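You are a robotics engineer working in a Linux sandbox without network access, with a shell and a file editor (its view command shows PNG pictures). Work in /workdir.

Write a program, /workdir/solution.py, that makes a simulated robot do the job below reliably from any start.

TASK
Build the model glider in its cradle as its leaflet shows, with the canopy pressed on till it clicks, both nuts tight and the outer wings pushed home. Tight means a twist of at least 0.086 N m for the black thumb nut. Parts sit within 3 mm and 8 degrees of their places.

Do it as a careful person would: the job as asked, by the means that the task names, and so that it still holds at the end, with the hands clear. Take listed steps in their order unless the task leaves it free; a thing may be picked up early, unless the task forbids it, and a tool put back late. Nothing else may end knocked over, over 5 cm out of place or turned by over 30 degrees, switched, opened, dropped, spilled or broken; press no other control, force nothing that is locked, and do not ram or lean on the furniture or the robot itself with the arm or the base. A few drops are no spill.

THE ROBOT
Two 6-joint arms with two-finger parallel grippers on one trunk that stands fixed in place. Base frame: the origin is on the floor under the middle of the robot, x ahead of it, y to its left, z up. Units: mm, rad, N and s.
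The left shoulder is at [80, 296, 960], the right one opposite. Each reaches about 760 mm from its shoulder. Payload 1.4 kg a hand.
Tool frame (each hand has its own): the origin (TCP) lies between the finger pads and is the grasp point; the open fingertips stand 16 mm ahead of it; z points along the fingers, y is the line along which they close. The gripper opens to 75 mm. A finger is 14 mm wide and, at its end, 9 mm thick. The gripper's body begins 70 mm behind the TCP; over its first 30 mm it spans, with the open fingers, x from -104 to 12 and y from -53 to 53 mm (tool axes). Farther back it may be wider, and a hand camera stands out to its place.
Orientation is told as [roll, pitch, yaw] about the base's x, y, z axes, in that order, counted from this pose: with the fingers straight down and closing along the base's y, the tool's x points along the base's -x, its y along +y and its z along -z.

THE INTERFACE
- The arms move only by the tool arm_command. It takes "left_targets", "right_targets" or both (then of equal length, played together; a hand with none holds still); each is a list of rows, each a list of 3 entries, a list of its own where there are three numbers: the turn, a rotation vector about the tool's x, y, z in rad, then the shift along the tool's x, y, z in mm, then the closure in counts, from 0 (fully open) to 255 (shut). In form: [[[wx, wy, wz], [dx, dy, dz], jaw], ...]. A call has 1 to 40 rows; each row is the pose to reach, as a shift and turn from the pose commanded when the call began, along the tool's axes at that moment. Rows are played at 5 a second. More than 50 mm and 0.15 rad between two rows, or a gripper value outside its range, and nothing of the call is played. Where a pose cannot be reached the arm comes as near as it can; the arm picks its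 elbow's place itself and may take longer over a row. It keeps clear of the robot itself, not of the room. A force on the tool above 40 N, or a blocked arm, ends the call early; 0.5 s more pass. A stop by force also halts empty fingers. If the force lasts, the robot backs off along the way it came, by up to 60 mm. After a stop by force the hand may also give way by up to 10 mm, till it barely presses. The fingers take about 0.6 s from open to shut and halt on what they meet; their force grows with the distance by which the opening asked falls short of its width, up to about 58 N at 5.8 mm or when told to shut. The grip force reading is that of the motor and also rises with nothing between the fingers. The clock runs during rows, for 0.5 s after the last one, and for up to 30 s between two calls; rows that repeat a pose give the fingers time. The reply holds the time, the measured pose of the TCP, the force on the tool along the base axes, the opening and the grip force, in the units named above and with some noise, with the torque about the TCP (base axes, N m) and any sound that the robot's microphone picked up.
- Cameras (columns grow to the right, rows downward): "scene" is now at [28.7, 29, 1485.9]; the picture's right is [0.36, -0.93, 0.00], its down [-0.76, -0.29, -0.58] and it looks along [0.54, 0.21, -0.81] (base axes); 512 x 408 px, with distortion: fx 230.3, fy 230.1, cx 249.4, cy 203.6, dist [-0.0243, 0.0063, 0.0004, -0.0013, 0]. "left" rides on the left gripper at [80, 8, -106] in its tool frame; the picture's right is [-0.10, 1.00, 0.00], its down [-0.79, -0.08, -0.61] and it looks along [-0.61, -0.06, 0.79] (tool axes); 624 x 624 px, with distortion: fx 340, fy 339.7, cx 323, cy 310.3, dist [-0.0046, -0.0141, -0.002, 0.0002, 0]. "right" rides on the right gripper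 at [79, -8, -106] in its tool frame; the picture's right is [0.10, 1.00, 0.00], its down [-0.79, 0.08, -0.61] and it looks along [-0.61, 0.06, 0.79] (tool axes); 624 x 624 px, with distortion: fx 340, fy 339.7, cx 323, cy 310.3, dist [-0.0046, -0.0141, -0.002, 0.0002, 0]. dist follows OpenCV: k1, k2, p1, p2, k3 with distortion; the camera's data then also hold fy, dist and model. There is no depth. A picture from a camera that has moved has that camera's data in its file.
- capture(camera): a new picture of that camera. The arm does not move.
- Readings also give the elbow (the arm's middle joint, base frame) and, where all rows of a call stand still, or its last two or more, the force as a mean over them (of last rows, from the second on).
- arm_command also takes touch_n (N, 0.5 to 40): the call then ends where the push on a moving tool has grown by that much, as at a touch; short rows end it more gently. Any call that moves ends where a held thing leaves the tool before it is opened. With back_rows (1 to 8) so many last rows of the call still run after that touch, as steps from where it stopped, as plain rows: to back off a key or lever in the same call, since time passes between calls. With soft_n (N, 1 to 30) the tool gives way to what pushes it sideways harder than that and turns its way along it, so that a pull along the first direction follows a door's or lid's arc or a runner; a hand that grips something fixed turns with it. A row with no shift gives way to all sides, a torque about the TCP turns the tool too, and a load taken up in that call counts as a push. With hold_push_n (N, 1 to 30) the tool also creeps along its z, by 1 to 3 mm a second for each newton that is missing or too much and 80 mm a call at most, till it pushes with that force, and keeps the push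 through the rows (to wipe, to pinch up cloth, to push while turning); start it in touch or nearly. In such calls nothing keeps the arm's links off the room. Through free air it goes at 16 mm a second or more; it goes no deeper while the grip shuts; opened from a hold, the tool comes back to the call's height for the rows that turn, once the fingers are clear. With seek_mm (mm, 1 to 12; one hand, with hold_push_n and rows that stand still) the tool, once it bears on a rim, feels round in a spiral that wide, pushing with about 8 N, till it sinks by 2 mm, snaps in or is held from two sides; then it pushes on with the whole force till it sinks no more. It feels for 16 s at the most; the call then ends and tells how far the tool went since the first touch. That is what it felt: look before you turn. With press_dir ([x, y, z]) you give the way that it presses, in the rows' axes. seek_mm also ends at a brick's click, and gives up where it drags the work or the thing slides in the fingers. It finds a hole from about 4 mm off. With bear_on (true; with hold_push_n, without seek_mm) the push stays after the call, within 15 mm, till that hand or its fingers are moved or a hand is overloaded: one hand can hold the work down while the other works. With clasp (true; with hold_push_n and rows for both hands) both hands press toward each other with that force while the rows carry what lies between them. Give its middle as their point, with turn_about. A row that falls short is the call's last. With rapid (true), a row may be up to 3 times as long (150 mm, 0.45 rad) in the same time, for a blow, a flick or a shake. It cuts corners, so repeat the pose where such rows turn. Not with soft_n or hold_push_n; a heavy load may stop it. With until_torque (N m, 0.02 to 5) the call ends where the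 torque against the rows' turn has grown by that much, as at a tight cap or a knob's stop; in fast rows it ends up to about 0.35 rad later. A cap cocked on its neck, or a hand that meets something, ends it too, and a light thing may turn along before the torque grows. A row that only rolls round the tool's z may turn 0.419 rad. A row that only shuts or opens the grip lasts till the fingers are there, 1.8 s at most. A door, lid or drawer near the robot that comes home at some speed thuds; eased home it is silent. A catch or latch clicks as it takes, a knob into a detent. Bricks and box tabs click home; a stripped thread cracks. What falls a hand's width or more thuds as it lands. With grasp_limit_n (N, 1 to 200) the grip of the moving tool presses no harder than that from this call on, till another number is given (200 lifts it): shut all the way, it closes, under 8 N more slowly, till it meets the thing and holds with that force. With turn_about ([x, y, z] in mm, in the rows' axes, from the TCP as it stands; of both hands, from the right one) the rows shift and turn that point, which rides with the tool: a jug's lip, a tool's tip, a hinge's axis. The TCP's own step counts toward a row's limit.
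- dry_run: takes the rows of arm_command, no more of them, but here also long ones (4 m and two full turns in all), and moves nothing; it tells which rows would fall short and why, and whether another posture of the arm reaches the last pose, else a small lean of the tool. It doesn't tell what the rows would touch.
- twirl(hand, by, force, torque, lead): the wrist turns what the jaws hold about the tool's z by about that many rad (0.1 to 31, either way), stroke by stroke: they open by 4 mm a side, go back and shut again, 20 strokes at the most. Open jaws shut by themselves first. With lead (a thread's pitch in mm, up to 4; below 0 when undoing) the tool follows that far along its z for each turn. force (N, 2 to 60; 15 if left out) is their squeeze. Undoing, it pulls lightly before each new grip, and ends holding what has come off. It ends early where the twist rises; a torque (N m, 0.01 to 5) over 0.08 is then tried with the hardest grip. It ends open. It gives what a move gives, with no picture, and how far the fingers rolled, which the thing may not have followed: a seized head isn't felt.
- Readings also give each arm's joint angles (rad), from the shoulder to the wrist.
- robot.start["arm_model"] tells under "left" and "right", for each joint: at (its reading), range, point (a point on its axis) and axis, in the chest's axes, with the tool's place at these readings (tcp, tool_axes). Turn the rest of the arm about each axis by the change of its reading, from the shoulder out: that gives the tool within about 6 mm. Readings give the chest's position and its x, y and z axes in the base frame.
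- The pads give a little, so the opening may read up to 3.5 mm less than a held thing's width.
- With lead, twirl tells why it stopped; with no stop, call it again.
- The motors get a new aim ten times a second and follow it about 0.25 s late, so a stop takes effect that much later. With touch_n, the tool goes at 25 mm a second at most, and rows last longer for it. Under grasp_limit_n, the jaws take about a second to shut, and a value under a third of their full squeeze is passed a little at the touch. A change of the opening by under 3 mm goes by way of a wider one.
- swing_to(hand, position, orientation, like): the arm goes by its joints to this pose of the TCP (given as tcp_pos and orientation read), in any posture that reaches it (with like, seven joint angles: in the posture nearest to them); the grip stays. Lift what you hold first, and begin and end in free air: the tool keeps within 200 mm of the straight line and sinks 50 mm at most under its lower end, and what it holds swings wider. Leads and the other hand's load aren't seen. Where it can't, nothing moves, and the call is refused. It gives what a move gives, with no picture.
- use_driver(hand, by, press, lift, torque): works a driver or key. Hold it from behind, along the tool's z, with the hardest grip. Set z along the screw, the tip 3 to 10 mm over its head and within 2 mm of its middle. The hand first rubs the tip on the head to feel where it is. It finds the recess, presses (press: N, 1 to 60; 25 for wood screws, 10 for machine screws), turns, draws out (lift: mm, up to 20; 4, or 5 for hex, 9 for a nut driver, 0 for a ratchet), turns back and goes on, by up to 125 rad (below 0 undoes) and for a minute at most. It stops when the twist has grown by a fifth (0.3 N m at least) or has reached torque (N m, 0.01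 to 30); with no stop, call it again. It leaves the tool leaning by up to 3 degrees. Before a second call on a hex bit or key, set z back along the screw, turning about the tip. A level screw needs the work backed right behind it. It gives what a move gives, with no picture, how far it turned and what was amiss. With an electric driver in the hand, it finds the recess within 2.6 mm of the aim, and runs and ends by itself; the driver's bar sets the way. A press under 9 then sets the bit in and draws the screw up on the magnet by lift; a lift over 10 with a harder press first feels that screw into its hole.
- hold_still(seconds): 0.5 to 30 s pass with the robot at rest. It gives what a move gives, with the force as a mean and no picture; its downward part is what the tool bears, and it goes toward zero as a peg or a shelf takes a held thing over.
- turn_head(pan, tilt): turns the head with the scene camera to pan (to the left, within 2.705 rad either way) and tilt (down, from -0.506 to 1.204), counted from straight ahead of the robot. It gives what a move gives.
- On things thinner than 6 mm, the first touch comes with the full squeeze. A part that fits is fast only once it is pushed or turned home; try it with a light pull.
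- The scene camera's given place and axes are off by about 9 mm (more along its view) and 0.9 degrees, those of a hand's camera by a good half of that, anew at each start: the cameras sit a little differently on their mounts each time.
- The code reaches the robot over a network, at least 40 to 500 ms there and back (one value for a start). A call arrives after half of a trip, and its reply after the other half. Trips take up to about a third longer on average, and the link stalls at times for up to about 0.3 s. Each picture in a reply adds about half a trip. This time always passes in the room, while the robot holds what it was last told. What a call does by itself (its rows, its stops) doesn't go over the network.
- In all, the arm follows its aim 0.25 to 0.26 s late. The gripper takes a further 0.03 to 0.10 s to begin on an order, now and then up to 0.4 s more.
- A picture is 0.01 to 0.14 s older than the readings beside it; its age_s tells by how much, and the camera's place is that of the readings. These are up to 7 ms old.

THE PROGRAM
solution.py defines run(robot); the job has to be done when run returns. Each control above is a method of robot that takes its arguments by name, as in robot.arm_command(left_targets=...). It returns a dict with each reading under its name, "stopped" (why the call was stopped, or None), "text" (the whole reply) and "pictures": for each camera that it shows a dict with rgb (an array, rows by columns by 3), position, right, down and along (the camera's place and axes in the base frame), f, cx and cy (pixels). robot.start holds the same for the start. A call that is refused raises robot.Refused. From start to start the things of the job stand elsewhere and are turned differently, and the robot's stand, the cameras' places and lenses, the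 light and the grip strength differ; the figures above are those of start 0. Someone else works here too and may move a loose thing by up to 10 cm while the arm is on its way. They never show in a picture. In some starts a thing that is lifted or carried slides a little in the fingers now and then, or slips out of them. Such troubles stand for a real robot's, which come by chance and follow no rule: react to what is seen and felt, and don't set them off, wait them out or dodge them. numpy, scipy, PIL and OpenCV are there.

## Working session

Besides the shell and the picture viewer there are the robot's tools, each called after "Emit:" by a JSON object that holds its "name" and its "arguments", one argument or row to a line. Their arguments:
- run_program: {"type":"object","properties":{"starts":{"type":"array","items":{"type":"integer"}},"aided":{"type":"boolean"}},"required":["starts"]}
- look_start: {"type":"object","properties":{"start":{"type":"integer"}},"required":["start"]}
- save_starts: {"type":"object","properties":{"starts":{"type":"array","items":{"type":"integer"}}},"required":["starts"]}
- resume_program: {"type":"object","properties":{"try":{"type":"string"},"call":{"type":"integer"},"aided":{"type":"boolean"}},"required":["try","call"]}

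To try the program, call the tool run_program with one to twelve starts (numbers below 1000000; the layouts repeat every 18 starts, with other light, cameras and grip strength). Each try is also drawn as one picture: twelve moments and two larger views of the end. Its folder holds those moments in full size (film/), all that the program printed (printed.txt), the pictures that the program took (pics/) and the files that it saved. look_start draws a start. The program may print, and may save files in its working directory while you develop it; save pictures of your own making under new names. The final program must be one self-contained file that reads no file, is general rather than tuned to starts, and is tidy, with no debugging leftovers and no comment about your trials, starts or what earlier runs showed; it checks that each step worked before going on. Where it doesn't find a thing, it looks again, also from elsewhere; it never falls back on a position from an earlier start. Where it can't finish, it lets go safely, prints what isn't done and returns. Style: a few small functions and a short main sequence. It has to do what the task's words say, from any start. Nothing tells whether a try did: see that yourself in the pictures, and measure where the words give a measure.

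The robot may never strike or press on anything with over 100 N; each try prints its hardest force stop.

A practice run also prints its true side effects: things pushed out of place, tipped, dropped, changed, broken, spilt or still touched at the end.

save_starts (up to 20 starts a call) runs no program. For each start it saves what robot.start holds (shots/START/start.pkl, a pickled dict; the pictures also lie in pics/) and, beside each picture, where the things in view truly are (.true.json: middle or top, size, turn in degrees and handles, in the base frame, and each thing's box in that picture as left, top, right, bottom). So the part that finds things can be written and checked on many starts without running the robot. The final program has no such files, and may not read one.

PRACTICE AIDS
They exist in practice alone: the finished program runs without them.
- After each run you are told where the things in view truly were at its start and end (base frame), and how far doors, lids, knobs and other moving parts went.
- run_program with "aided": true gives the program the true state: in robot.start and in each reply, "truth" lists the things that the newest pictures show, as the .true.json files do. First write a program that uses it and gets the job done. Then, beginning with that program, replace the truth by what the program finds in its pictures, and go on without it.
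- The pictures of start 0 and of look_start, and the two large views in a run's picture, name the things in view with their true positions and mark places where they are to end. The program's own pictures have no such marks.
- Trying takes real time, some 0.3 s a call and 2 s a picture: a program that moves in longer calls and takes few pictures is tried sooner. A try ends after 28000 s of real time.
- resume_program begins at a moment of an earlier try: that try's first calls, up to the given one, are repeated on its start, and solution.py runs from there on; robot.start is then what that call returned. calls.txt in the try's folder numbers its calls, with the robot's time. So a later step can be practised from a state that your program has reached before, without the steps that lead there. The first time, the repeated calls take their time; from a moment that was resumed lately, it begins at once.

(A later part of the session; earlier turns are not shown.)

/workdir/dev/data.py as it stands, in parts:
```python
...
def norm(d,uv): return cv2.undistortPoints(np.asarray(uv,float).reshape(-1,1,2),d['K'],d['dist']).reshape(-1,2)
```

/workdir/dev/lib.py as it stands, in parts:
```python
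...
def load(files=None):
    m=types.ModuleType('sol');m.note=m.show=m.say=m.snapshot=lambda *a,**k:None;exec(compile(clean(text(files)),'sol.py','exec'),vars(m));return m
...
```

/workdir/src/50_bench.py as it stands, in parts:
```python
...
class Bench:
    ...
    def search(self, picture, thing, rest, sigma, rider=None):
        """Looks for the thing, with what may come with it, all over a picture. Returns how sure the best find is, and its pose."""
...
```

```bash
cd /workdir; for s in 14 5 12; do echo "=== $s"; grep -E '!!|heard' runs/021_start$s/notes.txt | cut -c1-150 | sed 's/ !!//' | awk '{printf "%s | ", $0} END {print ""}'; done
```

```text
=== 14
49 PLAN fuselage right 1.2 [16 0 30 0 -20 0] | 82 PECK fuselage [-0.0 -0.0 -0.0] left 0.5 | 88 SEATED? fuselage 0.84 [-0.0 -0.4 0.0 -0.5 0.0 0.0] | 88 PLAN battery left 1.9 [2 -0 33 16 -0 178] | 117 PECK battery [-0.0 -0.0 0.0] left 10.5 | 128 PECK battery [-0.0 -0.0 0.0] left 0.3 | 134 SEATED? battery 0.84 [0.0 0.3 1.1 -0.1 -1.2 -0.1] | 134 PLAN weight right 2.2 [-2 -2 34 6 -14 45] | 141 TROUBLE weight the weight is not where it was | 150 PLAN weight right 2.2 [3 1 34 -21 -3 -163] | 157 TROUBLE weight the weight is not where it was | 166 PLAN weight right 2.2 [-2 1 34 -4 -15 -30] | 172 TROUBLE weight the weight is not where it was | 172 SKIP mount weight gave up on the weight | 176 PLAN canopy right 2.0 [5 0 20 0 -15 0] | 205   >> arm_command None | heard: snap | 206 PECK canopy [-0.0 -0.0 -0.0] left -0.3 | 212 SEATED? canopy 0.68 [-0.0 -0.1 -0.3 -0.5 0.3 -0.1] | 212 PLAN tailplane right 2.7 [-0 -20 17 23 -23 87] | 237 PECK tailplane [0.0 -0.0 -0.0] left 12.2 | 246 PECK tailplane [0.0 -0.0 -0.0] left 5.1 | 256 PECK tailplane [-0.4 0.4 0.0] left 0.7 | 262 SEATED? tailplane 0.86 [0.1 1.2 0.0 0.9 0.2 -0.7] | 262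 PLAN wing centre right 3.4 [0 36 14 16 -16 89] | 285 PECK wing centre [0.0 -0.0 -0.0] left 17.0 | 294 PECK wing centre [0.0 -0.0 -0.0] left 13.0 | 305 PECK wing centre [-0.4 0.4 0.0] left -0.5 | 311 SEATED? wing centre 0.86 [0.0 0.4 -0.0 -0.3 0.1 0.1] | 311 PLAN wing nut left 1.6 [-1 4 20 -13 -17 -74] | 335 PECK wing nut [-0.0 0.0 -0.0] left 2.7 | 342 PECK wing nut [-0.0 0.0 -0.0] left 2.1 | 348 PECK wing nut [0.4 -0.4 0.0] left -0.5 | 354 SEATED? wing nut 0.84 [0.0 -0.4 -0.5 0.2 0.0 -0.2] | 357 stroke right 24 [0.2 -0.9 19.0 -2.4 1.9 0.1] | 453 turned 6.13 | 460 SEATED? wing nut 0.79 [0.1 -0.0 -0.2 -0.2 0.1 0.0] | 460 PLAN tail nut left 2.0 [-3 -5 19 18 -32 58] | 489 PECK tail nut [-0.0 0.0 -0.0] left 1.3 | 495 SEATED? tail nut 0.61 [0.4 -0.1 0.1 0.1 0.5 -0.0] | 498 stroke right 24 [-0.8 -4.6 19.5 -1.8 2.1 0.4] | 596 turned 6.03 | 603 SEATED? tail nut 0.59 [0.2 -0.1 0.6 -0.1 0.0 -0.0] | 603 PLAN fin right 1.3 [3 -0 39 0 -30 0] | 631 PECK fin [-0.0 -0.0 0.0] left 11.3 | 641 PECK fin [-0.0 -0.0 0.0] left -2.0 | 647 SEATED? fin 0.84 [0.3 -0.2 -0.1 -0.3 -0.1 -0.0] | 647 PLAN pod left 1.4 [-6 0 59 0 -25 0] | 681 PECK pod [-0.0 -0.0 0.0] left -2.5 | 687 SEATED? pod 0.69 [0.2 0.3 -0.4 0.4 -0.3 -0.1] | 687 PLAN green wing right 1.8 [0 36 14 8 -8 89] | 729 PECK green wing [0.0 -0.0 0.0] left -2.5 | 735 SEATED? green wing 0.94 [0.5 -0.7 1.9 -1.7 0.4 0.5] | 735 PLAN red wing right 1.9 [0 -13 14 12 -12 89] | 774 PECK red wing [-0.0 0.0 0.0] left -1.5 | 780 SEATED? red wing 0.91 [-0.2 -0.0 0.5 0.5 0.2 0.2] | 783 END t=1513 cpu=213 | 
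=== 5
49 STOPOVER canopy left 2.5 [515.5 430.6 740.0 0.0 0.0 1.6] | 78 PLAN fuselage right 1.3 [14 0 30 0 -30 0] | 107 PECK fuselage [-0.0 -0.0 0.0] left 11.2 | 117 PECK fuselage [-0.0 -0.0 0.0] left 0.4 | 123 SEATED? fuselage 0.79 [-0.4 -0.1 0.3 -0.1 0.1 0.1] | 123 PLAN battery left 1.8 [1 -0 33 8 -0 179] | 157 PECK battery [-0.0 0.0 0.0] left 0.9 | 163 SEATED? battery 0.86 [-0.4 -0.1 -0.0 -0.5 -0.8 -0.7] | 163 PLAN weight left 2.2 [-0 -3 34 12 -12 89] | 165 TROUBLE weight the weight is not where it was | 179 PLAN weight right 3.1 [-2 1 34 -4 -15 -30] | 182 TROUBLE weight the weight is not where it was | 203 PLAN weight right 3.1 [-3 -1 34 2 -15 15] | 235 PECK weight [-0.0 -0.0 0.0] left 0.5 | 241 SEATED? weight 0.84 [0.2 -0.2 0.7 0.4 0.1 0.0] | 241 PLAN canopy left 2.0 [5 0 20 0 -15 0] | 276   >> arm_command None | heard: snap | 277 PECK canopy [-0.0 0.0 -0.0] left -4.5 | 283 SEATED? canopy 0.62 [0.1 -0.1 -1.1 -0.2 -0.2 -0.5] | 283 PLAN tailplane left 5.0 [3 60 11 -8 -23 -90] | 316 PECK tailplane [-0.0 0.0 -0.0] left -10.3 | 322 SEATED? tailplane 0.77 [0.2 -0.7 0.4 -0.4 0.8 0.1] | 322 PLAN wing centre left 3.7 [0 -13 17 -31 -31 -86] | 354 PECK wing centre [-0.0 0.0 0.0] left -1.3 | 360 SEATED? wing centre 0.82 [0.1 -0.4 -0.3 0.1 0.6 0.1] | 360 PLAN wing nut left 1.6 [4 1 20 -29 -4 -162] | 386 PECK wing nut [-0.0 0.0 0.0] left -1.9 | 392 SEATED? wing nut 0.84 [-0.3 0.1 -0.7 -0.1 -0.2 0.1] | 394 stroke left 24 [-0.9 -1.7 19.3 -1.6 2.5 0.1] | 490 turned 6.12 | 497 SEATED? wing nut 0.76 [0.4 0.0 -0.2 0.2 0.1 -0.0] | 497 PLAN tail nut left 1.9 [0 6 19 -27 -27 -86] | 526 PECK tail nut [-0.0 -0.0 -0.0] left 3.0 | 534 PECK tail nut [-0.0 -0.0 -0.0] left 3.7 | 541 PECK tail nut [0.5 0.3 0.0] left 7.5 | 551 PECK tail nut [-0.0 -0.6 -0.0] left 3.5 | 558 PECK tail nut [-0.8 0.6 0.0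] left 7.6 | 568 PECK tail nut [1.4 -0.2 0.0] left 3.2 | 577 PECK tail nut [-1.2 -0.5 -0.0] left 3.1 | 584 PECK tail nut [0.3 1.1 0.0] left 7.1 | 603 PECK tail nut [-0.0 0.0 0.0] left -0.5 | 609 SEATED? tail nut 0.57 [0.2 -0.2 0.0 -0.5 0.2 -0.0] | 611 stroke left 22 [-5.4 -4.6 18.6 -0.8 2.3 0.3] | 719 turned 6.07 | 726 SEATED? tail nut 0.57 [-0.1 -0.3 0.2 0.0 -0.2 -0.0] | 726 PLAN fin left 2.7 [6 0 51 0 -40 0] | 755 PECK fin [-0.0 -0.0 0.0] left 10.1 | 762 PECK fin [-0.0 -0.0 0.0] left 10.7 | 769 PECK fin [0.5 0.3 -0.0] left 12.1 | 776 PECK fin [0.0 -0.6 0.0] left 17.3 | 792 PECK fin [-0.8 0.6 -0.0] left -0.6 | 798 SEATED? fin 0.77 [0.1 -0.1 0.5 -0.1 0.0 0.2] | 798 PLAN pod left 1.1 [-5 0 59 0 -20 0] | 823 PECK pod [-0.0 -0.0 -0.0] left 14.1 | 830 PECK pod [-0.0 -0.0 -0.0] left 13.4 | 836 PECK pod [0.5 0.3 0.0] left 11.7 | 843 PECK pod [0.0 -0.6 -0.0] left 11.5 | 853 PECK pod [-0.8 0.6 0.0] left -0.9 | 859 SEATED? pod 0.65 [0.7 -0.3 -0.6 -0.3 -0.9 -0.2] | 859 PLAN green wing left 1.9 [0 15 14 -20 -20 -88] | 895 PECK green wing [0.0 -0.0 0.0] left -4.4 | 901 SEATED? green wing 0.97 [-0.0 -0.4 0.8 -1.4 0.1 0.2] | 901 PLAN red wing left 1.8 [0 -35 14 -12 -12 -89] | 930 PECK red wing [0.0 0.0 0.0] left 22.6 | 947 PECK red wing [0.0 0.0 0.0] left -3.3 | 953 SEATED? red wing 0.86 [-0.2 0.2 1.1 1.3 -0.1 0.3] | 955 END t=1775 cpu=242 | 
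=== 12
51 STOPOVER tail nut left 2.1 [402.7 197.4 740.0 0.0 0.0 -1.0] | 73 STOPOVER pod left 1.3 [522.5 156.8 740.0 0.0 0.0 1.6] | 98 STOPOVER fin left 1.8 [626.3 51.5 759.4 0.0 -0.0 0.0] | 120 PLAN fuselage right 1.3 [14 0 30 0 -30 0] | 150 PECK fuselage [-0.0 -0.0 0.0] left 0.5 | 156 SEATED? fuselage 0.75 [0.1 0.1 -0.1 0.1 -0.1 0.0] | 156 PLAN battery left 1.9 [-5 0 34 0 -25 0] | 182 PECK battery [-0.0 -0.0 0.0] left 1.5 | 188 SEATED? battery 0.85 [0.0 -0.3 1.4 0.0 0.7 -0.3] | 188 PLAN weight left 2.2 [2 -4 34 26 -15 117] | 220 PECK weight [-0.0 -0.0 0.0] left 2.3 | 229 PECK weight [-0.0 -0.0 0.0] left 2.2 | 238 PECK weight [0.5 0.3 -0.0] left 2.3 | 246 PECK weight [0.0 -0.6 0.0] left 2.3 | 255 PECK weight [-0.8 0.6 0.0] left 2.1 | 263 PECK weight [1.4 -0.1 -0.0] left 2.4 | 271 PECK weight [-1.2 -0.6 0.0] left 2.4 | 279 PECK weight [0.3 1.1 -0.0] left 2.3 | 296 PECK weight [-0.0 0.0 0.0] left 16.2 | 304 PECK weight [-0.0 0.0 0.0] left 15.7 | 310 PECK weight [0.9 -0.0 -0.0] left 16.2 | 319 PECK weight [-1.0 -0.5 0.0] left 15.3 | 325 PECK weight [0.2 1.0 -0.0] left 15.6 | 330 PECK weight [1.0 -1.0 -0.0] left 15.8 | 337 PECK weight [-2.0 0.3 0.0] left 15.1 | 343 PECK weight [1.9 0.7 -0.0] left 16.0 | 359 PECK weight [0.0 0.0 -0.0] left 14.7 | 366 PECK weight [0.0 0.0 -0.0] left 15.9 | 377 PECK weight [0.4 -0.7 0.0] left 1.2 | 383 SEATED? weight 0.93 [-0.4 -0.1 1.6 -0.1 -0.0 0.0] | 383 PLAN canopy left 4.5 [5 0 20 0 -15 0] | 388 TROUBLE canopy the canopy is not where it was | 400 PLAN canopy left 4.5 [5 0 20 0 -15 0] | 417 TROUBLE canopy the left arm cannot reach that far | 433 STOPOVER canopy left 2.8 [403.4 298.7 738.4 0.0 0.0 0.0] | 457 PLAN canopy left 2.2 [4 0 20 0 -20 0] | 482 PECK canopy [-0.0 -0.0 0.0] left 9.5 | 488   >> arm_command None | heard: snap | 491 PECK canopy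 [-0.0 -0.0 0.0] left 0.0 | 497 SEATED? canopy 0.54 [0.4 0.5 -1.8 0.1 -1.1 0.4] | 497 PLAN tailplane right 7.8 [2 -63 10 16 -46 92] | 510 TROUBLE tailplane the fingers missed the tailplane | 516 PLAN tailplane right 8.0 [2 -61 11 34 4 -83] | 533 TROUBLE tailplane the right arm cannot reach that far | 545 PLAN tailplane right 7.8 [2 -60 11 31 0 -84] | 575 PECK tailplane [-0.0 -0.0 -0.0] left 0.0 | 581 SEATED? tailplane 0.90 [0.5 0.1 -0.2 0.3 0.5 -0.5] | 581 PLAN wing centre right 3.3 [0 34 14 27 -27 86] | 606 PECK wing centre [0.0 -0.0 -0.0] left 17.6 | 613 PECK wing centre [0.0 -0.0 -0.0] left 17.5 | 620 PECK wing centre [-0.4 0.4 0.0] left 17.9 | 628 PECK wing centre [0.6 0.1 0.0] left 17.8 | 635 PECK wing centre [-0.5 -0.9 -0.0] left 18.2 | 642 PECK wing centre [-0.1 1.4 0.0] left 17.7 | 648 PECK wing centre [0.8 -1.1 -0.0] left 17.8 | 655 PECK wing centre [-1.1 0.1 0.0] left 17.3 | 672 PECK wing centre [-0.0 -0.0 -0.0] left 17.5 | 681 PECK wing centre [-0.0 -0.0 -0.0] left 17.6 | 688 PECK wing centre [-0.1 0.9 0.0] left 18.5 | 695 PECK wing centre [0.6 -0.9 -0.0] left 17.7 | 702 PECK wing centre [-1.0 0.1 0.0] left 17.5 | 709 PECK wing centre [0.9 1.1 0.0] left 17.5 | 717 PECK wing centre [-0.1 -2.0 -0.0] left 17.6 | 723 PECK wing centre [-0.9 1.8 0.0] left 17.4 | 739 PECK wing centre [-0.0 0.0 0.0] left 16.6 | 746 PECK wing centre [-0.0 0.0 0.0] left 16.9 | 753 PECK wing centre [0.7 0.5 0.0] left 16.9 | 768 PECK wing centre [-0.4 -1.5 -0.0] left -0.5 | 774 SEATED? wing centre 0.92 [0.0 0.2 -0.0 -0.2 -0.1 0.1] | 774 PLAN wing nut left 1.9 [3 5 19 -36 -21 -115] | 799 PECK wing nut [-0.0 0.0 0.0] left 2.9 | 807 PECK wing nut [-0.0 0.0 0.0] left 3.9 | 814 PECK wing nut [0.5 -0.2 -0.0] left -0.3 | 820 SEATED? wing nut 0.86 [-0.2 -0.4 -0.9 -0.5 0.1 -0.1] | 823 stroke right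 24 [0.5 -3.7 19.6 -2.2 1.9 0.4] | 921 turned 6.14 | 927 SEATED? wing nut 0.71 [0.3 0.2 0.1 -0.3 0.1 -0.1] | 927 PLAN tail nut right 2.1 [4 -6 19 41 -24 114] | 958 PECK tail nut [-0.0 -0.0 -0.0] left -1.1 | 964 SEATED? tail nut 0.52 [-0.1 0.1 -0.4 0.4 0.3 -0.0] | 966 stroke right 12 [-4.4 -5.5 18.6 -1.1 2.2 0.4] | 1149 turned 5.85 | 1156 SEATED? tail nut 0.54 [0.3 -0.3 0.1 1.2 -0.4 0.0] | 1156 PLAN fin right 2.7 [4 0 49 0 -55 0] | 1179 PECK fin [-0.0 -0.0 0.0] left 11.1 | 1187 PECK fin [-0.0 -0.0 0.0] left 9.8 | 1198 PECK fin [0.4 0.4 -0.0] left 0.1 | 1204 SEATED? fin 0.79 [-0.3 -0.0 -0.1 0.3 -0.1 0.8] | 1204 PLAN pod right 2.3 [-11 0 55 0 -60 0] | 1231 PECK pod [-0.0 -0.0 0.0] left 10.5 | 1237 PECK pod [-0.0 -0.0 0.0] left 11.8 | 1245 PECK pod [0.4 0.4 -0.0] left 11.4 | 1253 PECK pod [0.1 -0.6 0.0] left 11.7 | 1261 PECK pod [-0.9 0.5 0.0] left 10.0 | 1268 PECK pod [1.4 0.0 -0.0] left 11.4 | 1277 PECK pod [-1.2 -0.7 0.0] left 10.6 | 1284 PECK pod [0.2 1.1 -0.0] left 10.9 | 1307 PECK pod [-0.0 0.0 0.0] left -2.3 | 1313 SEATED? pod 0.54 [-0.6 0.3 -1.8 0.4 1.0 -0.8] | 1313 PLAN green wing left 2.2 [0 16 14 -27 -27 -86] | 1355 PECK green wing [0.0 -0.0 0.0] left -4.4 | 1361 SEATED? green wing 0.85 [0.0 -1.0 0.3 -1.2 0.4 0.3] | 1361 PLAN red wing right 1.9 [0 -13 14 12 -12 89] | 1402 PECK red wing [0.0 0.0 0.0] left -6.9 | 1408 SEATED? red wing 0.00 [0.0 -0.0 -0.0 -0.0 -0.0 -0.0] | 1410 SEATED? red wing 0.00 [0.0 0.0 0.0 0.0 -0.0 0.0] | 1412 SEATED? red wing 0.00 [-0.0 0.0 0.0 0.0 -0.0 0.0] | 1414 SEATED? red wing 0.00 [0.0 -0.0 -0.0 -0.0 0.0 -0.0] | 1414 TROUBLE red wing the red wing is not at its seat | 1416 PLAN red wing right 3.8 [0 -43 18 20 20 -88] | 1430 TROUBLE red wing the right arm was stopped: stopped in row 5 (right hand): the held thing left the tool; the commanded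 pose is now the measured o | 1436 PLAN red wing right 3.3 [-0 -65 14 20 -20 88] | 1475 PECK red wing [0.0 0.0 0.0] left -2.8 | 1481 SEATED? red wing 0.82 [0.3 1.0 1.2 2.2 0.2 -0.6] | 1484 END t=2522 cpu=282 | 
```

```bash
cd /workdir; cat > dev/sum.sh <<'E'
#!/bin/bash
# summary of a run's notes
for d in "$@"; do echo "=== $d"; grep -E '!!|heard' runs/${d/_/_start}/notes.txt | sed 's/ !!//; s/   >> arm_command None |//' | python3 -c "
import sys,re
out=[];pk=None
for l in sys.stdin:
    l=l.strip()[:130]
    m=re.match(r'(\d+) PECK .*left (\S+)',l)
    if m:
        if pk is None: out.append(m[1]+' pecks'); pk=1
        out[-1]+=' '+m[2]; continue
    pk=None
    m=re.match(r'(\d+) SEATED\? .*? (\d\.\d\d) \[(.*)\]',l)
    if m:
        v=list(map(float,m[3].split())); l='%s seat q%s '%(m[1],m[2])+('[%s]'%m[3] if max(map(abs,v))>1.0 else '')
    out.append(l)
print(' | '.join(out))
"; done
E
chmod +x dev/sum.sh; dev/sum.sh 021_3 021_0 021_8
```

```text
=== 021_3
49 PLAN fuselage right 1.3 [14 0 30 0 -30 0] | 77 pecks 9.4 8.0 10.3 11.8 11.5 11.8 13.7 17.3 6.8 8.2 10.8 10.5 10.7 8.4 7.4 9.4 7.2 1.3 | 234 seat q0.78  | 234 PLAN battery left 1.8 [-4 0 34 0 -20 0] | 261 pecks 16.9 14.5 13.1 16.1 2.0 2.0 | 315 seat q0.86 [-0.2 0.5 1.5 0.2 1.1 -0.1] | 315 PLAN weight left 2.1 [-5 0 34 0 -25 0] | 320 TROUBLE weight the weight is not where it was | 327 PLAN weight left 2.2 [-5 -3 33 8 -29 29] | 330 TROUBLE weight the weight is not where it was | 333 PLAN weight left 2.2 [-5 -1 33 4 -30 15] | 369 pecks 1.1 | 375 seat q0.91 [0.1 0.0 1.7 0.2 0.1 -0.1] | 375 PLAN canopy left 2.4 [7 0 19 0 -5 0] | 401 heard: snap | 403 pecks -1.0 | 409 seat q0.59  | 409 TROUBLE tailplane neither arm can bring the tailplane to its seat | 409 TROUBLE tailplane neither arm can bring the tailplane to its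 seat | 409 TROUBLE tailplane neither arm can bring the tailplane to its seat | 409 SKIP mount tailplane gave up on the tailplane | 409 PLAN wing centre right 3.5 [0 -47 13 31 -31 86] | 436 pecks 19.2 20.8 17.7 19.7 17.4 17.8 17.3 20.7 13.9 16.4 18.5 18.3 -0.0 | 546 seat q0.86  | 546 PLAN wing nut left 1.9 [3 5 19 -36 -21 -115] | 576 pecks -0.4 | 582 seat q0.81  | 584 stroke left 24 [-2.9 -2.4 19.6 -1.0 2.6 0.2] | 688 turned 6.04 | 694 seat q0.82  | 694 PLAN tail nut left 2.1 [-8 -2 18 6 -45 14] | 721 pecks 3.9 5.0 4.4 5.1 4.4 4.6 4.0 4.6 4.3 8.4 4.6 8.1 4.4 5.5 6.1 9.1 4.3 7.4 9.4 13.1 2.8 5.2 3.5 3.5 | 909 TROUBLE tail nut the tail nut does not go in | 923 PLAN tail nut left 2.1 [-8 -2 18 6 -45 14] | 952 pecks 0.8 | 958 seat q0.72 [-0.2 0.1 0.3 -0.0 1.9 0.0] | 960 stroke left 9 [-7.1 0.0 18.6 0.0 2.4 -0.0] | 1218 turned 6.03 | 1225 seat q0.73  | 1225 TROUBLE fin neither arm can bring the fin to its seat | 1225 TROUBLE fin neither arm can bring the fin to its seat | 1225 TROUBLE fin neither arm can bring the fin to its seat | 1225 SKIP mount fin gave up on the fin | 1225 PLAN pod left 1.2 [-6 0 59 0 -30 0] | 1255 pecks -1.1 | 1261 seat q0.64 [0.0 -0.2 -1.2 -0.2 -0.1 -0.1] | 1261 PLAN green wing left 1.9 [0 14 14 -16 -16 -89] | 1293 pecks -2.8 | 1299 seat q0.98 [-0.1 -0.5 0.4 -1.3 0.4 -0.2] | 1299 PLAN red wing right 2.1 [0 -16 14 27 -27 86] | 1340 pecks -2.7 | 1346 seat q0.88 [0.1 0.8 0.4 1.3 0.0 -0.4] | 1349 END t=2066 cpu=245
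=== 021_0
49 STOPOVER pod left 1.5 [496.8 519.5 740.0 0.0 0.0 -0.8] | 75 STOPOVER fin left 1.4 [628.7 279.7 759.6 0.0 -0.0 0.2] | 102 pecks 11.9 15.7 20.7 10.6 11.8 11.8 12.8 12.0 12.4 17.5 12.7 14.4 12.5 12.6 12.1 12.6 11.9 15.0 12.3 11.1 13.8 16.4 12.3 15.1 | 277 TROUBLE fin the fin does not go in | 293 pecks 11.0 10.7 13.8 17.4 12.5 10.3 -0.7 | 349 STOPOVER fin left 1.4 [629.6 284.2 758.6 -0.0 -0.0 0.3] | 375 pecks 12.5 2.1 1.6 | 402 PLAN fuselage right 1.7 [12 0 29 0 -45 0] | 434 pecks 0.1 | 440 seat q0.66  | 440 PLAN battery left 1.9 [-2 0 33 0 -10 0] | 471 pecks 2.5 1.8 | 485 seat q0.85 [-0.4 -0.3 1.1 0.1 1.0 -0.3] | 485 PLAN weight left 2.1 [-1 -4 34 16 -21 73] | 516 pecks 0.4 | 522 seat q0.91 [0.4 -0.0 1.7 -0.1 -0.0 -0.0] | 522 PLAN canopy left 2.0 [6 0 19 0 -10 0] | 549 heard: snap | 552 pecks -0.0 | 558 seat q0.55 [-0.0 -0.0 -1.1 -0.2 0.0 0.1] | 558 PLAN tailplane left 7.2 [2 62 11 -8 -39 -92] | 570 TROUBLE tailplane the fingers missed the tailplane | 623 TROUBLE tailplane not found: tailplane | 671 TROUBLE tailplane not found: tailplane | 671 SKIP mount tailplane gave up on the tailplane | 671 PLAN wing centre right 3.7 [0 -47 13 31 -31 86] | 701 pecks 0.4 | 707 seat q0.90  | 707 PLAN wing nut left 2.2 [-3 2 20 -5 -19 -30] | 710 TROUBLE wing nut the wing nut is not where it was | 713 PLAN wing nut left 2.1 [-1 4 20 -13 -17 -74] | 716 TROUBLE wing nut the wing nut is not where it was | 719 PLAN wing nut left 2.1 [-2 -3 20 10 -18 59] | 722 TROUBLE wing nut the wing nut is not where it was | 722 SKIP mount wing nut gave up on the wing nut | 722 PLAN tail nut left 1.9 [0 6 19 -27 -27 -86] | 750 pecks -0.3 | 756 seat q0.80  | 758 stroke left 16 [-6.2 -3.4 18.6 -0.6 2.4 0.2] | 901 turned 6.00 | 908 seat q0.85  | 908 PLAN fin left 1.8 [-0 -0 37 0 -50 0] | 935 pecks 10.1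 15.5 14.2 10.2 13.4 17.0 10.3 12.5 11.3 14.1 14.6 19.2 7.0 8.3 11.1 9.0 10.9 9.7 -0.5 | 1099 seat q0.92 [-0.1 -0.6 -1.5 -0.9 0.1 -2.5] | 1099 PLAN pod left 1.2 [-6 0 59 0 -25 0] | 1121 pecks 10.9 10.1 -2.6 | 1145 seat q0.77  | 1145 PLAN green wing left 1.9 [0 13 14 -12 -12 -89] | 1181 pecks -5.3 | 1187 seat q0.68 [0.1 0.2 2.3 -1.6 2.0 -0.1] | 1189 seat q0.00  | 1191 seat q0.00  | 1193 seat q0.00  | 1193 TROUBLE green wing the green wing is not at its seat | 1193 PLAN green wing left 1.8 [0 40 14 -8 -8 -89] | 1230 pecks -5.8 | 1236 seat q0.62 [-0.2 0.2 2.3 -1.6 2.1 -0.3] | 1238 seat q0.00  | 1240 seat q0.00  | 1242 seat q0.00  | 1242 TROUBLE green wing the green wing is not at its seat | 1242 PLAN green wing left 1.7 [0 40 14 -8 -8 -89] | 1281 pecks -5.4 | 1287 seat q0.00  | 1289 seat q0.00  | 1291 seat q0.00  | 1293 seat q0.00  | 1293 TROUBLE green wing the green wing is not at its seat | 1293 SKIP mount green wing gave up on the green wing | 1293 PLAN red wing left 1.9 [0 -34 14 -16 -16 -89] | 1331 pecks -15.3 | 1337 seat q0.00  | 1339 seat q0.00  | 1341 seat q0.00  | 1343 seat q0.00  | 1343 TROUBLE red wing the red wing is not at its seat | 1368 PLAN red wing right 2.9 [0 -46 13 35 -35 84] | 1370 TROUBLE red wing the red wing is not where it was | 1418 TROUBLE red wing not found: red wing | 1418 SKIP mount red wing gave up on the red wing | 1421 END t=2475 cpu=346
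=== 021_8
82 STOPOVER canopy left 2.2 [402.0 356.5 740.0 0.0 0.0 1.6] | 85 TROUBLE canopy the canopy is not where it was | 93 STOPOVER canopy left 2.2 [402.0 356.5 740.0 0.0 0.0 1.6] | 95 TROUBLE canopy the canopy is not where it was | 117 PLAN fuselage right 1.3 [14 0 30 0 -30 0] | 148 pecks 0.2 | 154 seat q0.75  | 154 PLAN battery right 2.2 [6 -0 33 54 -0 171] | 179 pecks 14.1 14.9 14.0 10.3 1.5 | 221 seat q0.77  | 221 PLAN weight left 2.1 [4 2 34 -32 -9 -146] | 248 pecks 15.1 15.0 16.2 15.2 15.4 2.4 2.6 2.8 2.7 2.9 2.6 2.8 2.6 2.6 2.7 2.8 2.5 2.4 2.2 2.4 2.2 2.1 2.1 2.4 | 469 TROUBLE weight the weight does not go in | 485 PLAN weight left 2.2 [5 -0 33 46 -0 173] | 514 pecks 2.5 2.7 2.5 2.9 2.6 2.6 2.6 2.5 15.5 16.8 16.6 16.1 16.7 16.7 15.5 16.6 2.5 2.7 2.6 2.3 2.6 2.3 2.5 2.2 | 730 TROUBLE weight the weight does not go in | 745 PLAN weight left 2.1 [4 2 34 -32 -9 -146] | 778 pecks 2.6 2.5 2.6 2.5 2.3 2.7 2.3 2.4 2.5 2.6 2.4 2.3 2.4 2.3 2.4 2.6 2.1 2.3 2.1 2.3 2.3 2.2 2.3 2.2 | 1003 TROUBLE weight the weight does not go in | 1003 SKIP mount weight gave up on the weight |  | 1003 END t=1459 cpu=183
```

```bash
cd /workdir; export OMP_NUM_THREADS=1; cat dev/logs.py dev/fits.py dev/lib.py dev/ed.py | cut -c1-220; python3 - <<'E'
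import pickle
L=pickle.load(open('runs/021_start3/log.pkl','rb'))
for e in L['log'][74:78]:
    print(e['n'],e['name'],[k for k in e['rep']][-6:])
    if 'truth' in e['rep']: print(str(e['rep']['truth'])[:900])
E
```

```text
"""pictures and fits of dev runs"""
import sys,pickle,glob,cv2,numpy as np
sys.path.insert(0,'/workdir/dev')
import lib
from geo import save
def fits(run):
    run='/workdir/runs/'+run;D=pickle.load(open(run+'/log.pkl','rb'))
    P={int(f.split('/')[-1].split('_')[0]):f for f in glob.glob(run+'/pics/*.png')}
    shots=[l for l in D['log'] if l['pics']];files=[P[k] for k in sorted(P) if k>0][-len(shots):]
    S={l['n']:(f,list(l['pics'].values())[0]) for l,f in zip(shots,files)}
    for f in D['fits']: f['file'],f['shot']=S[f['call']]
    return D['fits']
def picture(L,f):
    p=L.Picture(dict(f['shot'],rgb=cv2.imread(f['file'])[...,::-1].copy()),f['camera']);p.free=np.unpackbits(f['free'])[:p.free.size].reshape(p.free.shape).copy();return p
def ortho(p,T,O,u,v,ur,vr,s=6,grid=10,label=''):
    A,B=np.meshgrid(np.arange(ur[0],ur[1],1/s),np.arange(vr[1],vr[0],-1/s))
    X=np.array(O)+A[...,None]*np.array(u)+B[...,None]*np.array(v)
    im=cv2.remap(p.rgb.astype('u1'),p.project(X@T[:3,:3].T+T[:3,3]).astype('f4'),None,cv2.INTER_CUBIC)
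    for a in range(int(np.ceil(ur[0]/grid))*grid,int(ur[1]),grid):
        x=int(round((a-ur[0])*s));cv2.putText(im,str(a),(x-10,im.shape[0]-4),0,0.38,(0,255,255))
        for b in range(int(np.ceil(vr[0]/grid))*grid,int(vr[1]),grid): cv2.drawMarker(im,(x,int(round((vr[1]-b)*s))),(255,0,255),cv2.MARKER_CROSS,4)
    for b in range(int(np.ceil(vr[0]/grid))*grid,int(vr[1]),grid): cv2.putText(im,str(b),(0,int((vr[1]-b)*s)+4),0,0.38,(0,255,255))
    cv2.putText(im,label,(30,12),0,0.45,(255,255,0));return im
"""fits.py size RUN:AT[-AT][:name] ... : overlays of the fits made in runs; size<0 shows whole pictures"""
import sys,pickle,glob,cv2,numpy as np
sys.path.insert(0,'/workdir/dev')
from geo import save
import logs
size=int(sys.argv[1]);whole=size<0;size=abs(size);ims=[];C={}
for spec in sys.argv[2:]:
    run,at,name=(spec+':').split(':')[:3];a,b=(at.split('-')*2)[:2]
    run=run.replace('_','_start')
    if run not in C: C[run]=logs.fits(run)
    for f in C[run]:
        if int(a)<=f['at']<=int(b) and name in f['name']:
            im=cv2.imread(f['file'])[...,::-1];uv=f['uv'] if len(f['uv']) else np.array([[0,0],[623,623.]])
            c=(uv.min(0)+uv.max(0))/2;s=size/(np.ptp(uv,axis=0).max()+40)
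            if whole: c,s=np.array([312,312]),size/624
            M=np.array([[-s,0,size/2+s*c[0]],[0,-s,size/2+s*c[1]]])
            im=cv2.warpAffine(im,M,(size,size),flags=cv2.INTER_CUBIC if s>1 else cv2.INTER_AREA)
            for u in np.rint(uv@M[:,:2].T+M[:,2]).astype(int).clip(1,size-1): im[u[1],u[0]]=(255,0,255);im[u[1]-1,u[0]]=(255,255,255)
            cv2.putText(im,'%s %d %s %.2f'%(run.split('start')[1],f['at'],f['name'],f['q']),(3,14),0,.5,(255,255,0));ims.append(im)
save(ims[:20],'/tmp/m1.png',min(len(ims),1600//size))
"""loads src/*.py into one namespace; ~numbers in the models are parameters"""
import glob,re,numpy as np,types
def text(files=None):
    return '\n\n'.join(open(f).read() for f in sorted(glob.glob('/workdir/src/*.py')) if files is None or int(f.split('/')[-1][:2])<=files).replace('~~','@@')
def clean(t): return re.sub(r'~(-?\d)',r'\1',t)
def load(files=None):
    m=types.ModuleType('sol');m.note=m.show=m.say=m.snapshot=lambda *a,**k:None;exec(compile(clean(text(files)),'sol.py','exec'),vars(m));return m
def shot(d):
    import cv2
    K=d['K'];return dict(rgb=cv2.imread(d['file'])[...,::-1].copy(),f=K[0,0],fy=K[1,1],cx=K[0,2],cy=K[1,2],dist=d['dist'])
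def overlay(L,p,things,scene,scale=3,crop=None,pad=10,flip=True):
    import cv2
    im=cv2.resize(p.rgb.astype('u1'),None,fx=scale,fy=scale,interpolation=cv2.INTER_CUBIC);U=[np.zeros((0,2))]
    for t in things:
        uv=L.trace(p,t,scene)[1];U.append(uv)
        for u in np.rint((uv+.5)*scale-.5).astype(int): im[u[1],u[0]]=(255,0,255);im[u[1]-1,u[0]]=(255,255,255)
    U=np.vstack(U)
    if crop is None: crop=[*np.clip(U.min(0)-pad,0,600),*np.clip(U.max(0)+pad,20,624)] if len(U) else [0,0,624,624]
    im=im[int(crop[1]*scale):int(crop[3]*scale),int(crop[0]*scale):int(crop[2]*scale)]
    return im[::-1,::-1].copy() if flip else im
def sub(f,a,b,n=1):
    f='/workdir/'+f;t=open(f).read(); assert a in t,(f,a); open(f,'w').write(t.replace(a,b,n))
def fn(f,name,new):
    """replace a top-level function, or a method if the new text is indented"""
    import re
    f='/workdir/'+f;t=open(f).read();ind='    ' if new.startswith('    ') else ''
    m=re.search(r'^%sdef %s\(.*?(?=\n+%s\S|\n+\S|\Z)'%(ind,name,ind),t,re.S|re.M);assert m,name
    open(f,'w').write(t[:m.start()]+new.rstrip('\n')+t[m.end():]+('' if t[m.end():] else '\n'))
75 arm_command ['right_elbow', "right joints allow a turn about the tool's z of", 'chest position', 'chest axes', 'head pan, tilt', 'truth']
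[{'name': 'white fuselage', 'centre': [520.0, 29.0, 809.0], 'size': [36.0, 349.0, 73.0], 'yaw': -90.0, 'tilt': 0, 'foot_top_z': [772.0, 845.0]}, {'name': 'brass nose weight', 'centre': [570.0, 287.0, 752.0], 'size': [14.0, 14.0, 24.0], 'yaw': -75.0, 'tilt': 0, 'foot_top_z': [740.0, 764.0]}, {'name': 'yellow flight battery', 'centre': [556.0, 383.0, 752.0], 'size': [18.0, 40.0, 24.0], 'yaw': 107.0, 'tilt': 0, 'foot_top_z': [740.0, 764.0]}, {'name': 'white wing centre', 'centre': [519.0, -110.0, 763.0], 'size': [141.0, 56.0, 10.0], 'yaw': -117.0, 'tilt': 0, 'foot_top_z': [758.0, 768.0]}, {'name': 'orange tailplane', 'centre': [597.0, -149.0, 761.0], 'size': [132.0, 42.0, 6.0], 'yaw': -117.0, 'tilt': 0, 'foot_top_z': [758.0, 764.0]}, {'name': 'grey motor pod', 'centre': [463.0, 328.0, 769.0], 'size': [60.0, 51.0, 58.0], 'yaw': -110.0, 'tilt': 0, 'foot_top_z': [740.0, 798.0]}, {'name': 'blue
76 arm_command ['right_elbow', "right joints allow a turn about the tool's z of", 'chest position', 'chest axes', 'head pan, tilt', 'truth']
[{'name': 'white fuselage', 'centre': [522.0, 31.0, 807.0], 'size': [36.0, 349.0, 73.0], 'yaw': -90.0, 'tilt': 1, 'foot_top_z': [768.0, 846.0]}, {'name': 'brass nose weight', 'centre': [570.0, 287.0, 752.0], 'size': [14.0, 14.0, 24.0], 'yaw': -75.0, 'tilt': 0, 'foot_top_z': [740.0, 764.0]}, {'name': 'yellow flight battery', 'centre': [556.0, 383.0, 752.0], 'size': [18.0, 40.0, 24.0], 'yaw': 107.0, 'tilt': 0, 'foot_top_z': [740.0, 764.0]}, {'name': 'white wing centre', 'centre': [519.0, -110.0, 763.0], 'size': [141.0, 56.0, 10.0], 'yaw': -117.0, 'tilt': 0, 'foot_top_z': [758.0, 768.0]}, {'name': 'orange tailplane', 'centre': [597.0, -149.0, 761.0], 'size': [132.0, 42.0, 6.0], 'yaw': -117.0, 'tilt': 0, 'foot_top_z': [758.0, 764.0]}, {'name': 'grey motor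 pod', 'centre': [463.0, 328.0, 769.0], 'size': [60.0, 51.0, 58.0], 'yaw': -110.0, 'tilt': 0, 'foot_top_z': [740.0, 798.0]}, {'name': 'blue
77 capture ['stopped', 'text', 'taken', 'truth']
[{'name': 'white fuselage', 'centre': [522.0, 31.0, 807.0], 'size': [36.0, 349.0, 73.0], 'yaw': -90.0, 'tilt': 1, 'foot_top_z': [768.0, 846.0]}, {'name': 'brass nose weight', 'centre': [570.0, 287.0, 752.0], 'size': [14.0, 14.0, 24.0], 'yaw': -75.0, 'tilt': 0, 'foot_top_z': [740.0, 764.0]}, {'name': 'yellow flight battery', 'centre': [556.0, 383.0, 752.0], 'size': [18.0, 40.0, 24.0], 'yaw': 107.0, 'tilt': 0, 'foot_top_z': [740.0, 764.0]}, {'name': 'white wing centre', 'centre': [519.0, -110.0, 763.0], 'size': [141.0, 56.0, 10.0], 'yaw': -117.0, 'tilt': 0, 'foot_top_z': [758.0, 768.0]}, {'name': 'orange tailplane', 'centre': [597.0, -149.0, 761.0], 'size': [132.0, 42.0, 6.0], 'yaw': -117.0, 'tilt': 0, 'foot_top_z': [758.0, 764.0]}, {'name': 'grey motor pod', 'centre': [463.0, 328.0, 769.0], 'size': [60.0, 51.0, 58.0], 'yaw': -110.0, 'tilt': 0, 'foot_top_z': [740.0, 798.0]}, {'name': 'blue
78 arm_command ['right_elbow', "right joints allow a turn about the tool's z of", 'chest position', 'chest axes', 'head pan, tilt', 'truth']
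[{'name': 'white fuselage', 'centre': [518.0, 28.0, 806.0], 'size': [36.0, 349.0, 73.0], 'yaw': -90.0, 'tilt': 1, 'foot_top_z': [768.0, 844.0]}, {'name': 'brass nose weight', 'centre': [570.0, 287.0, 752.0], 'size': [14.0, 14.0, 24.0], 'yaw': -75.0, 'tilt': 0, 'foot_top_z': [740.0, 764.0]}, {'name': 'yellow flight battery', 'centre': [556.0, 383.0, 752.0], 'size': [18.0, 40.0, 24.0], 'yaw': 107.0, 'tilt': 0, 'foot_top_z': [740.0, 764.0]}, {'name': 'white wing centre', 'centre': [519.0, -110.0, 763.0], 'size': [141.0, 56.0, 10.0], 'yaw': -117.0, 'tilt': 0, 'foot_top_z': [758.0, 768.0]}, {'name': 'orange tailplane', 'centre': [597.0, -149.0, 761.0], 'size': [132.0, 42.0, 6.0], 'yaw': -117.0, 'tilt': 0, 'foot_top_z': [758.0, 764.0]}, {'name': 'grey motor pod', 'centre': [463.0, 328.0, 769.0], 'size': [60.0, 51.0, 58.0], 'yaw': -110.0, 'tilt': 0, 'foot_top_z': [740.0, 798.0]}, {'name': 'blue
```

```bash
cd /workdir; export OMP_NUM_THREADS=1; cat > dev/pk.py <<'E'
"""pk.py RUN_START FROM TO name [full]: true offsets (from where the part is at call TO) at the ends of pecks"""
import sys,pickle,re,numpy as np
run='/workdir/runs/'+sys.argv[1].replace('_','_start');a,b=map(int,sys.argv[2:4]);name=sys.argv[4];full=len(sys.argv)>5
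D=pickle.load(open(run+'/log.pkl','rb'));T={e['n']:e['rep'].get('truth') for e in D['log']}
def find(n,name,near=None):
    c=[t for t in T.get(n) or [] if name in t['name'] and ('holder' in name or 'holder' not in t['name'])]
    if not c: return None
    if len(c)>1: c.sort(key=lambda t:-t['centre'][2] if near is None else np.linalg.norm(np.array(t['centre'])-near))
    return c[0]
ref=next(find(n,name) for n in range(b,0,-1) if find(n,name));print('ref',ref['centre'],ref['yaw'],ref['tilt'])
def tr(n):
    t=find(n,name,ref['centre'])
    return '' if not t else 'T(%+d %+d %+d y%+d t%d)'%(*(np.array(t['centre'])-ref['centre']),(t['yaw']-ref['yaw']+180)%360-180,t['tilt'])
lines=[l.rstrip() for l in open(run+'/notes.txt') if l.split()[0].isdigit() and a<=int(l.split()[0])<=b]
last=None;poise=None
for l in lines:
    n=int(l.split()[0])
    if full:
        l=re.sub(r' (T|dj) \[[^]]*\]','',l)
        if sys.argv[5]=='1' or re.search(sys.argv[5],l): print(l[:150],tr(n))
        continue
    if ' poise' in l: poise=n
    if ' adv' in l: last=l
    if 'PECK' in l: print(n,'poise',tr(poise),'end',tr(n),re.search(r'adv \S+ \S+',last)[0],re.search(r'err \[[^]]*\]',last)[0],l[l.index('['):-3])
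E
python3 dev/pk.py 021_3 49 234 fuselage; python3 dev/pk.py 021_12 581 774 'wing centre'
```

```text
ref [519.0, 30.0, 798.0] -90.0 0
77 poise T(+1 -1 +11 y+0 t0) end T(+3 +1 +9 y+0 t1) adv 9.9 3.9 err [2.2 1.8 9.9] [-0.0 -0.0 0.0] left 9.4
86 poise T(+1 -1 +12 y+0 t0) end T(+1 -1 +7 y+0 t0) adv 8.1 6.2 err [-0.6 -0.2 8.1] [-0.0 -0.0 0.0] left 8.0
93 poise T(+2 -1 +11 y+0 t0) end T(+3 +0 +9 y+0 t1) adv 10.5 3.8 err [1.2 0.8 10.5] [0.4 0.4 -0.0] left 10.3
99 poise T(+1 -1 +13 y+0 t0) end T(+1 -2 +10 y+0 t0) adv 12.5 3.6 err [0.4 0.8 12.5] [0.1 -0.6 -0.0] left 11.8
106 poise T(+0 -1 +12 y+0 t0) end T(+1 +0 +11 y+0 t1) adv 11.7 4.2 err [-0.1 0.2 11.7] [-0.9 0.5 0.0] left 11.5
113 poise T(+2 -1 +12 y+0 t0) end T(+3 +0 +11 y+0 t1) adv 13.3 5.6 err [2.2 -0.1 13.3] [1.4 0.1 -0.0] left 11.8
120 poise T(+0 -1 +14 y+0 t0) end T(+1 +0 +13 y+0 t1) adv 13.5 3.9 err [2.1 0.2 13.5] [-1.1 -0.8 0.0] left 13.7
127 poise T(+1 +0 +16 y+0 t0) end T(+3 +1 +16 y+0 t1) adv 17.1 5.6 err [1.1 1.2 17.1] [0.1 1.1 0.0] left 17.3
145 poise T(+1 +0 +10 y+0 t0) end T(+0 +0 +6 y+0 t1) adv 6.7 4.4 err [-0.9 0.7 6.7] [-0.0 0.0 0.0] left 6.8
153 poise T(+1 +0 +11 y+0 t0) end T(+1 +0 +8 y+0 t1) adv 8.1 5.1 err [0.9 0.4 8.1] [-0.0 0.0 0.0] left 8.2
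160 poise T(+1 -1 +10 y+0 t0) end T(+3 +1 +10 y+0 t1) adv 10.9 5.9 err [1.9 0.6 10.9] [0.9 0.1 -0.0] left 10.8
168 poise T(+1 -1 +15 y+0 t1) end T(+1 -1 +10 y+0 t1) adv 10.5 3.6 err [0.6 0.7 10.5] [-0.9 -0.6 -0.0] left 10.5
176 poise T(+2 +0 +15 y+0 t0) end T(+2 +0 +10 y+0 t1) adv 11.3 4.1 err [1.7 -0.2 11.3] [0.1 1.0 0.0] left 10.7
186 poise T(+3 +0 +17 y+0 t0) end T(+1 -1 +8 y+0 t1) adv 8.4 5.6 err [-0.6 0.3 8.4] [1.2 -0.8 -0.0] left 8.4
193 poise T(-1 +0 +11 y+0 t0) end T(-1 +0 +7 y+0 t0) adv 7.3 3.7 err [0.7 -0.6 7.3] [-2.0 0.1 0.0] left 7.4
200 poise T(+1 +0 +10 y+0 t0) end T(+4 +2 +9 y+0 t1) adv 9.7 4.8 err [1.7 1.2 9.7] [1.8 0.9 0.0] left 9.4
217 poise T(-1 -1 +7 y+0 t0) end T(+0 +0 +6 y+0 t0) adv 7.2 5.1 err [-0.8 -0.3 7.2] [0.0 0.0 0.0] left 7.2
228 poise T(+2 +1 +11 y+0 t0) end T(+0 +0 +1 y+0 t1) adv 1.3 7.8 err [-0.4 -0.7 1.3] [0.0 0.0 0.0] left 1.3
ref [490.0, -70.0, 821.0] -90.0 0
606 poise T(+0 -1 +18 y+0 t0) end T(+2 +1 +18 y+0 t1) adv 18.1 6.0 err [-0.1 1.9 18.1] [0.0 -0.0 -0.0] left 17.6
613 poise T(+1 +0 +21 y+0 t1) end T(+1 +0 +18 y+0 t1) adv 17.9 5.6 err [0.4 -0.7 17.9] [0.0 -0.0 -0.0] left 17.5
620 poise T(+2 +0 +22 y+0 t1) end T(+2 +0 +18 y+0 t1) adv 18.3 4.8 err [0.9 0.3 18.3] [-0.4 0.4 0.0] left 17.9
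628 poise T(+2 +0 +22 y+0 t1) end T(+2 +0 +18 y+0 t1) adv 18.0 4.7 err [0.1 -0.3 18.0] [0.6 0.1 0.0] left 17.8
635 poise T(-1 -2 +19 y+0 t1) end T(+1 -1 +18 y+0 t1) adv 18.8 4.9 err [0.4 -0.3 18.8] [-0.5 -0.9 -0.0] left 18.2
642 poise T(+2 +0 +22 y+0 t1) end T(+2 +0 +18 y+0 t0) adv 18.2 5.1 err [0.3 0.0 18.2] [-0.1 1.4 0.0] left 17.7
648 poise T(+2 -2 +20 y+1 t3) end T(+4 +0 +18 y+1 t3) adv 20.5 4.1 err [1.8 1.5 20.5] [0.8 -1.1 -0.0] left 17.8
655 poise T(+0 -2 +22 y+0 t1) end T(+0 -1 +18 y+0 t1) adv 17.9 4.4 err [-0.4 -0.4 17.9] [-1.1 0.1 0.0] left 17.3
672 poise T(-1 -3 +20 y+0 t1) end T(+2 -2 +18 y+0 t1) adv 18.1 4.6 err [0.9 0.4 18.1] [-0.0 -0.0 -0.0] left 17.5
681 poise T(+0 -2 +23 y+0 t1) end T(+2 -1 +18 y+0 t1) adv 18.0 6.5 err [0.4 1.5 18.1] [-0.0 -0.0 -0.0] left 17.6
688 poise T(+1 -2 +22 y+0 t1) end T(+1 -1 +19 y+0 t1) adv 20.0 4.2 err [1.9 -0.7 20.0] [-0.1 0.9 0.0] left 18.5
695 poise T(+0 -3 +22 y+0 t1) end T(+2 -2 +18 y+0 t1) adv 18.6 5.3 err [0.8 -0.3 18.6] [0.6 -0.9 -0.0] left 17.7
702 poise T(+0 -3 +22 y+0 t1) end T(+0 -3 +18 y+0 t1) adv 17.8 4.7 err [0.0 -0.1 17.8] [-1.0 0.1 0.0] left 17.5
709 poise T(+2 -2 +21 y+0 t1) end T(+2 -2 +18 y+0 t1) adv 17.7 5.5 err [-0.1 -0.1 17.7] [0.9 1.1 0.0] left 17.5
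717 poise T(+0 -4 +23 y+0 t1) end T(+0 -4 +18 y+0 t1) adv 18.1 3.9 err [-0.4 -0.6 18.1] [-0.1 -2.0 -0.0] left 17.6
723 poise T(+1 -2 +22 y+0 t1) end T(+1 -1 +18 y+0 t1) adv 17.6 4.6 err [0.6 -0.0 17.7] [-0.9 1.8 0.0] left 17.4
739 poise T(+1 -1 +20 y+0 t1) end T(+0 -1 +17 y+0 t1) adv 17.2 4.0 err [0.2 0.6 17.2] [-0.0 0.0 0.0] left 16.6
746 poise T(+0 -2 +22 y+0 t1) end T(+0 -1 +18 y+0 t1) adv 17.4 5.0 err [0.4 -0.0 17.4] [-0.0 0.0 0.0] left 16.9
753 poise T(+1 -1 +22 y+0 t1) end T(+0 -1 +17 y+0 t1) adv 17.0 4.1 err [-0.5 0.1 17.0] [0.7 0.5 0.0] left 16.9
768 poise T(+1 -1 +25 y+0 t1) end T(+0 -1 +0 y+0 t1) adv 0.2 4.6 err [0.6 0.2 0.2] [-0.4 -1.5 -0.0] left -0.5
```

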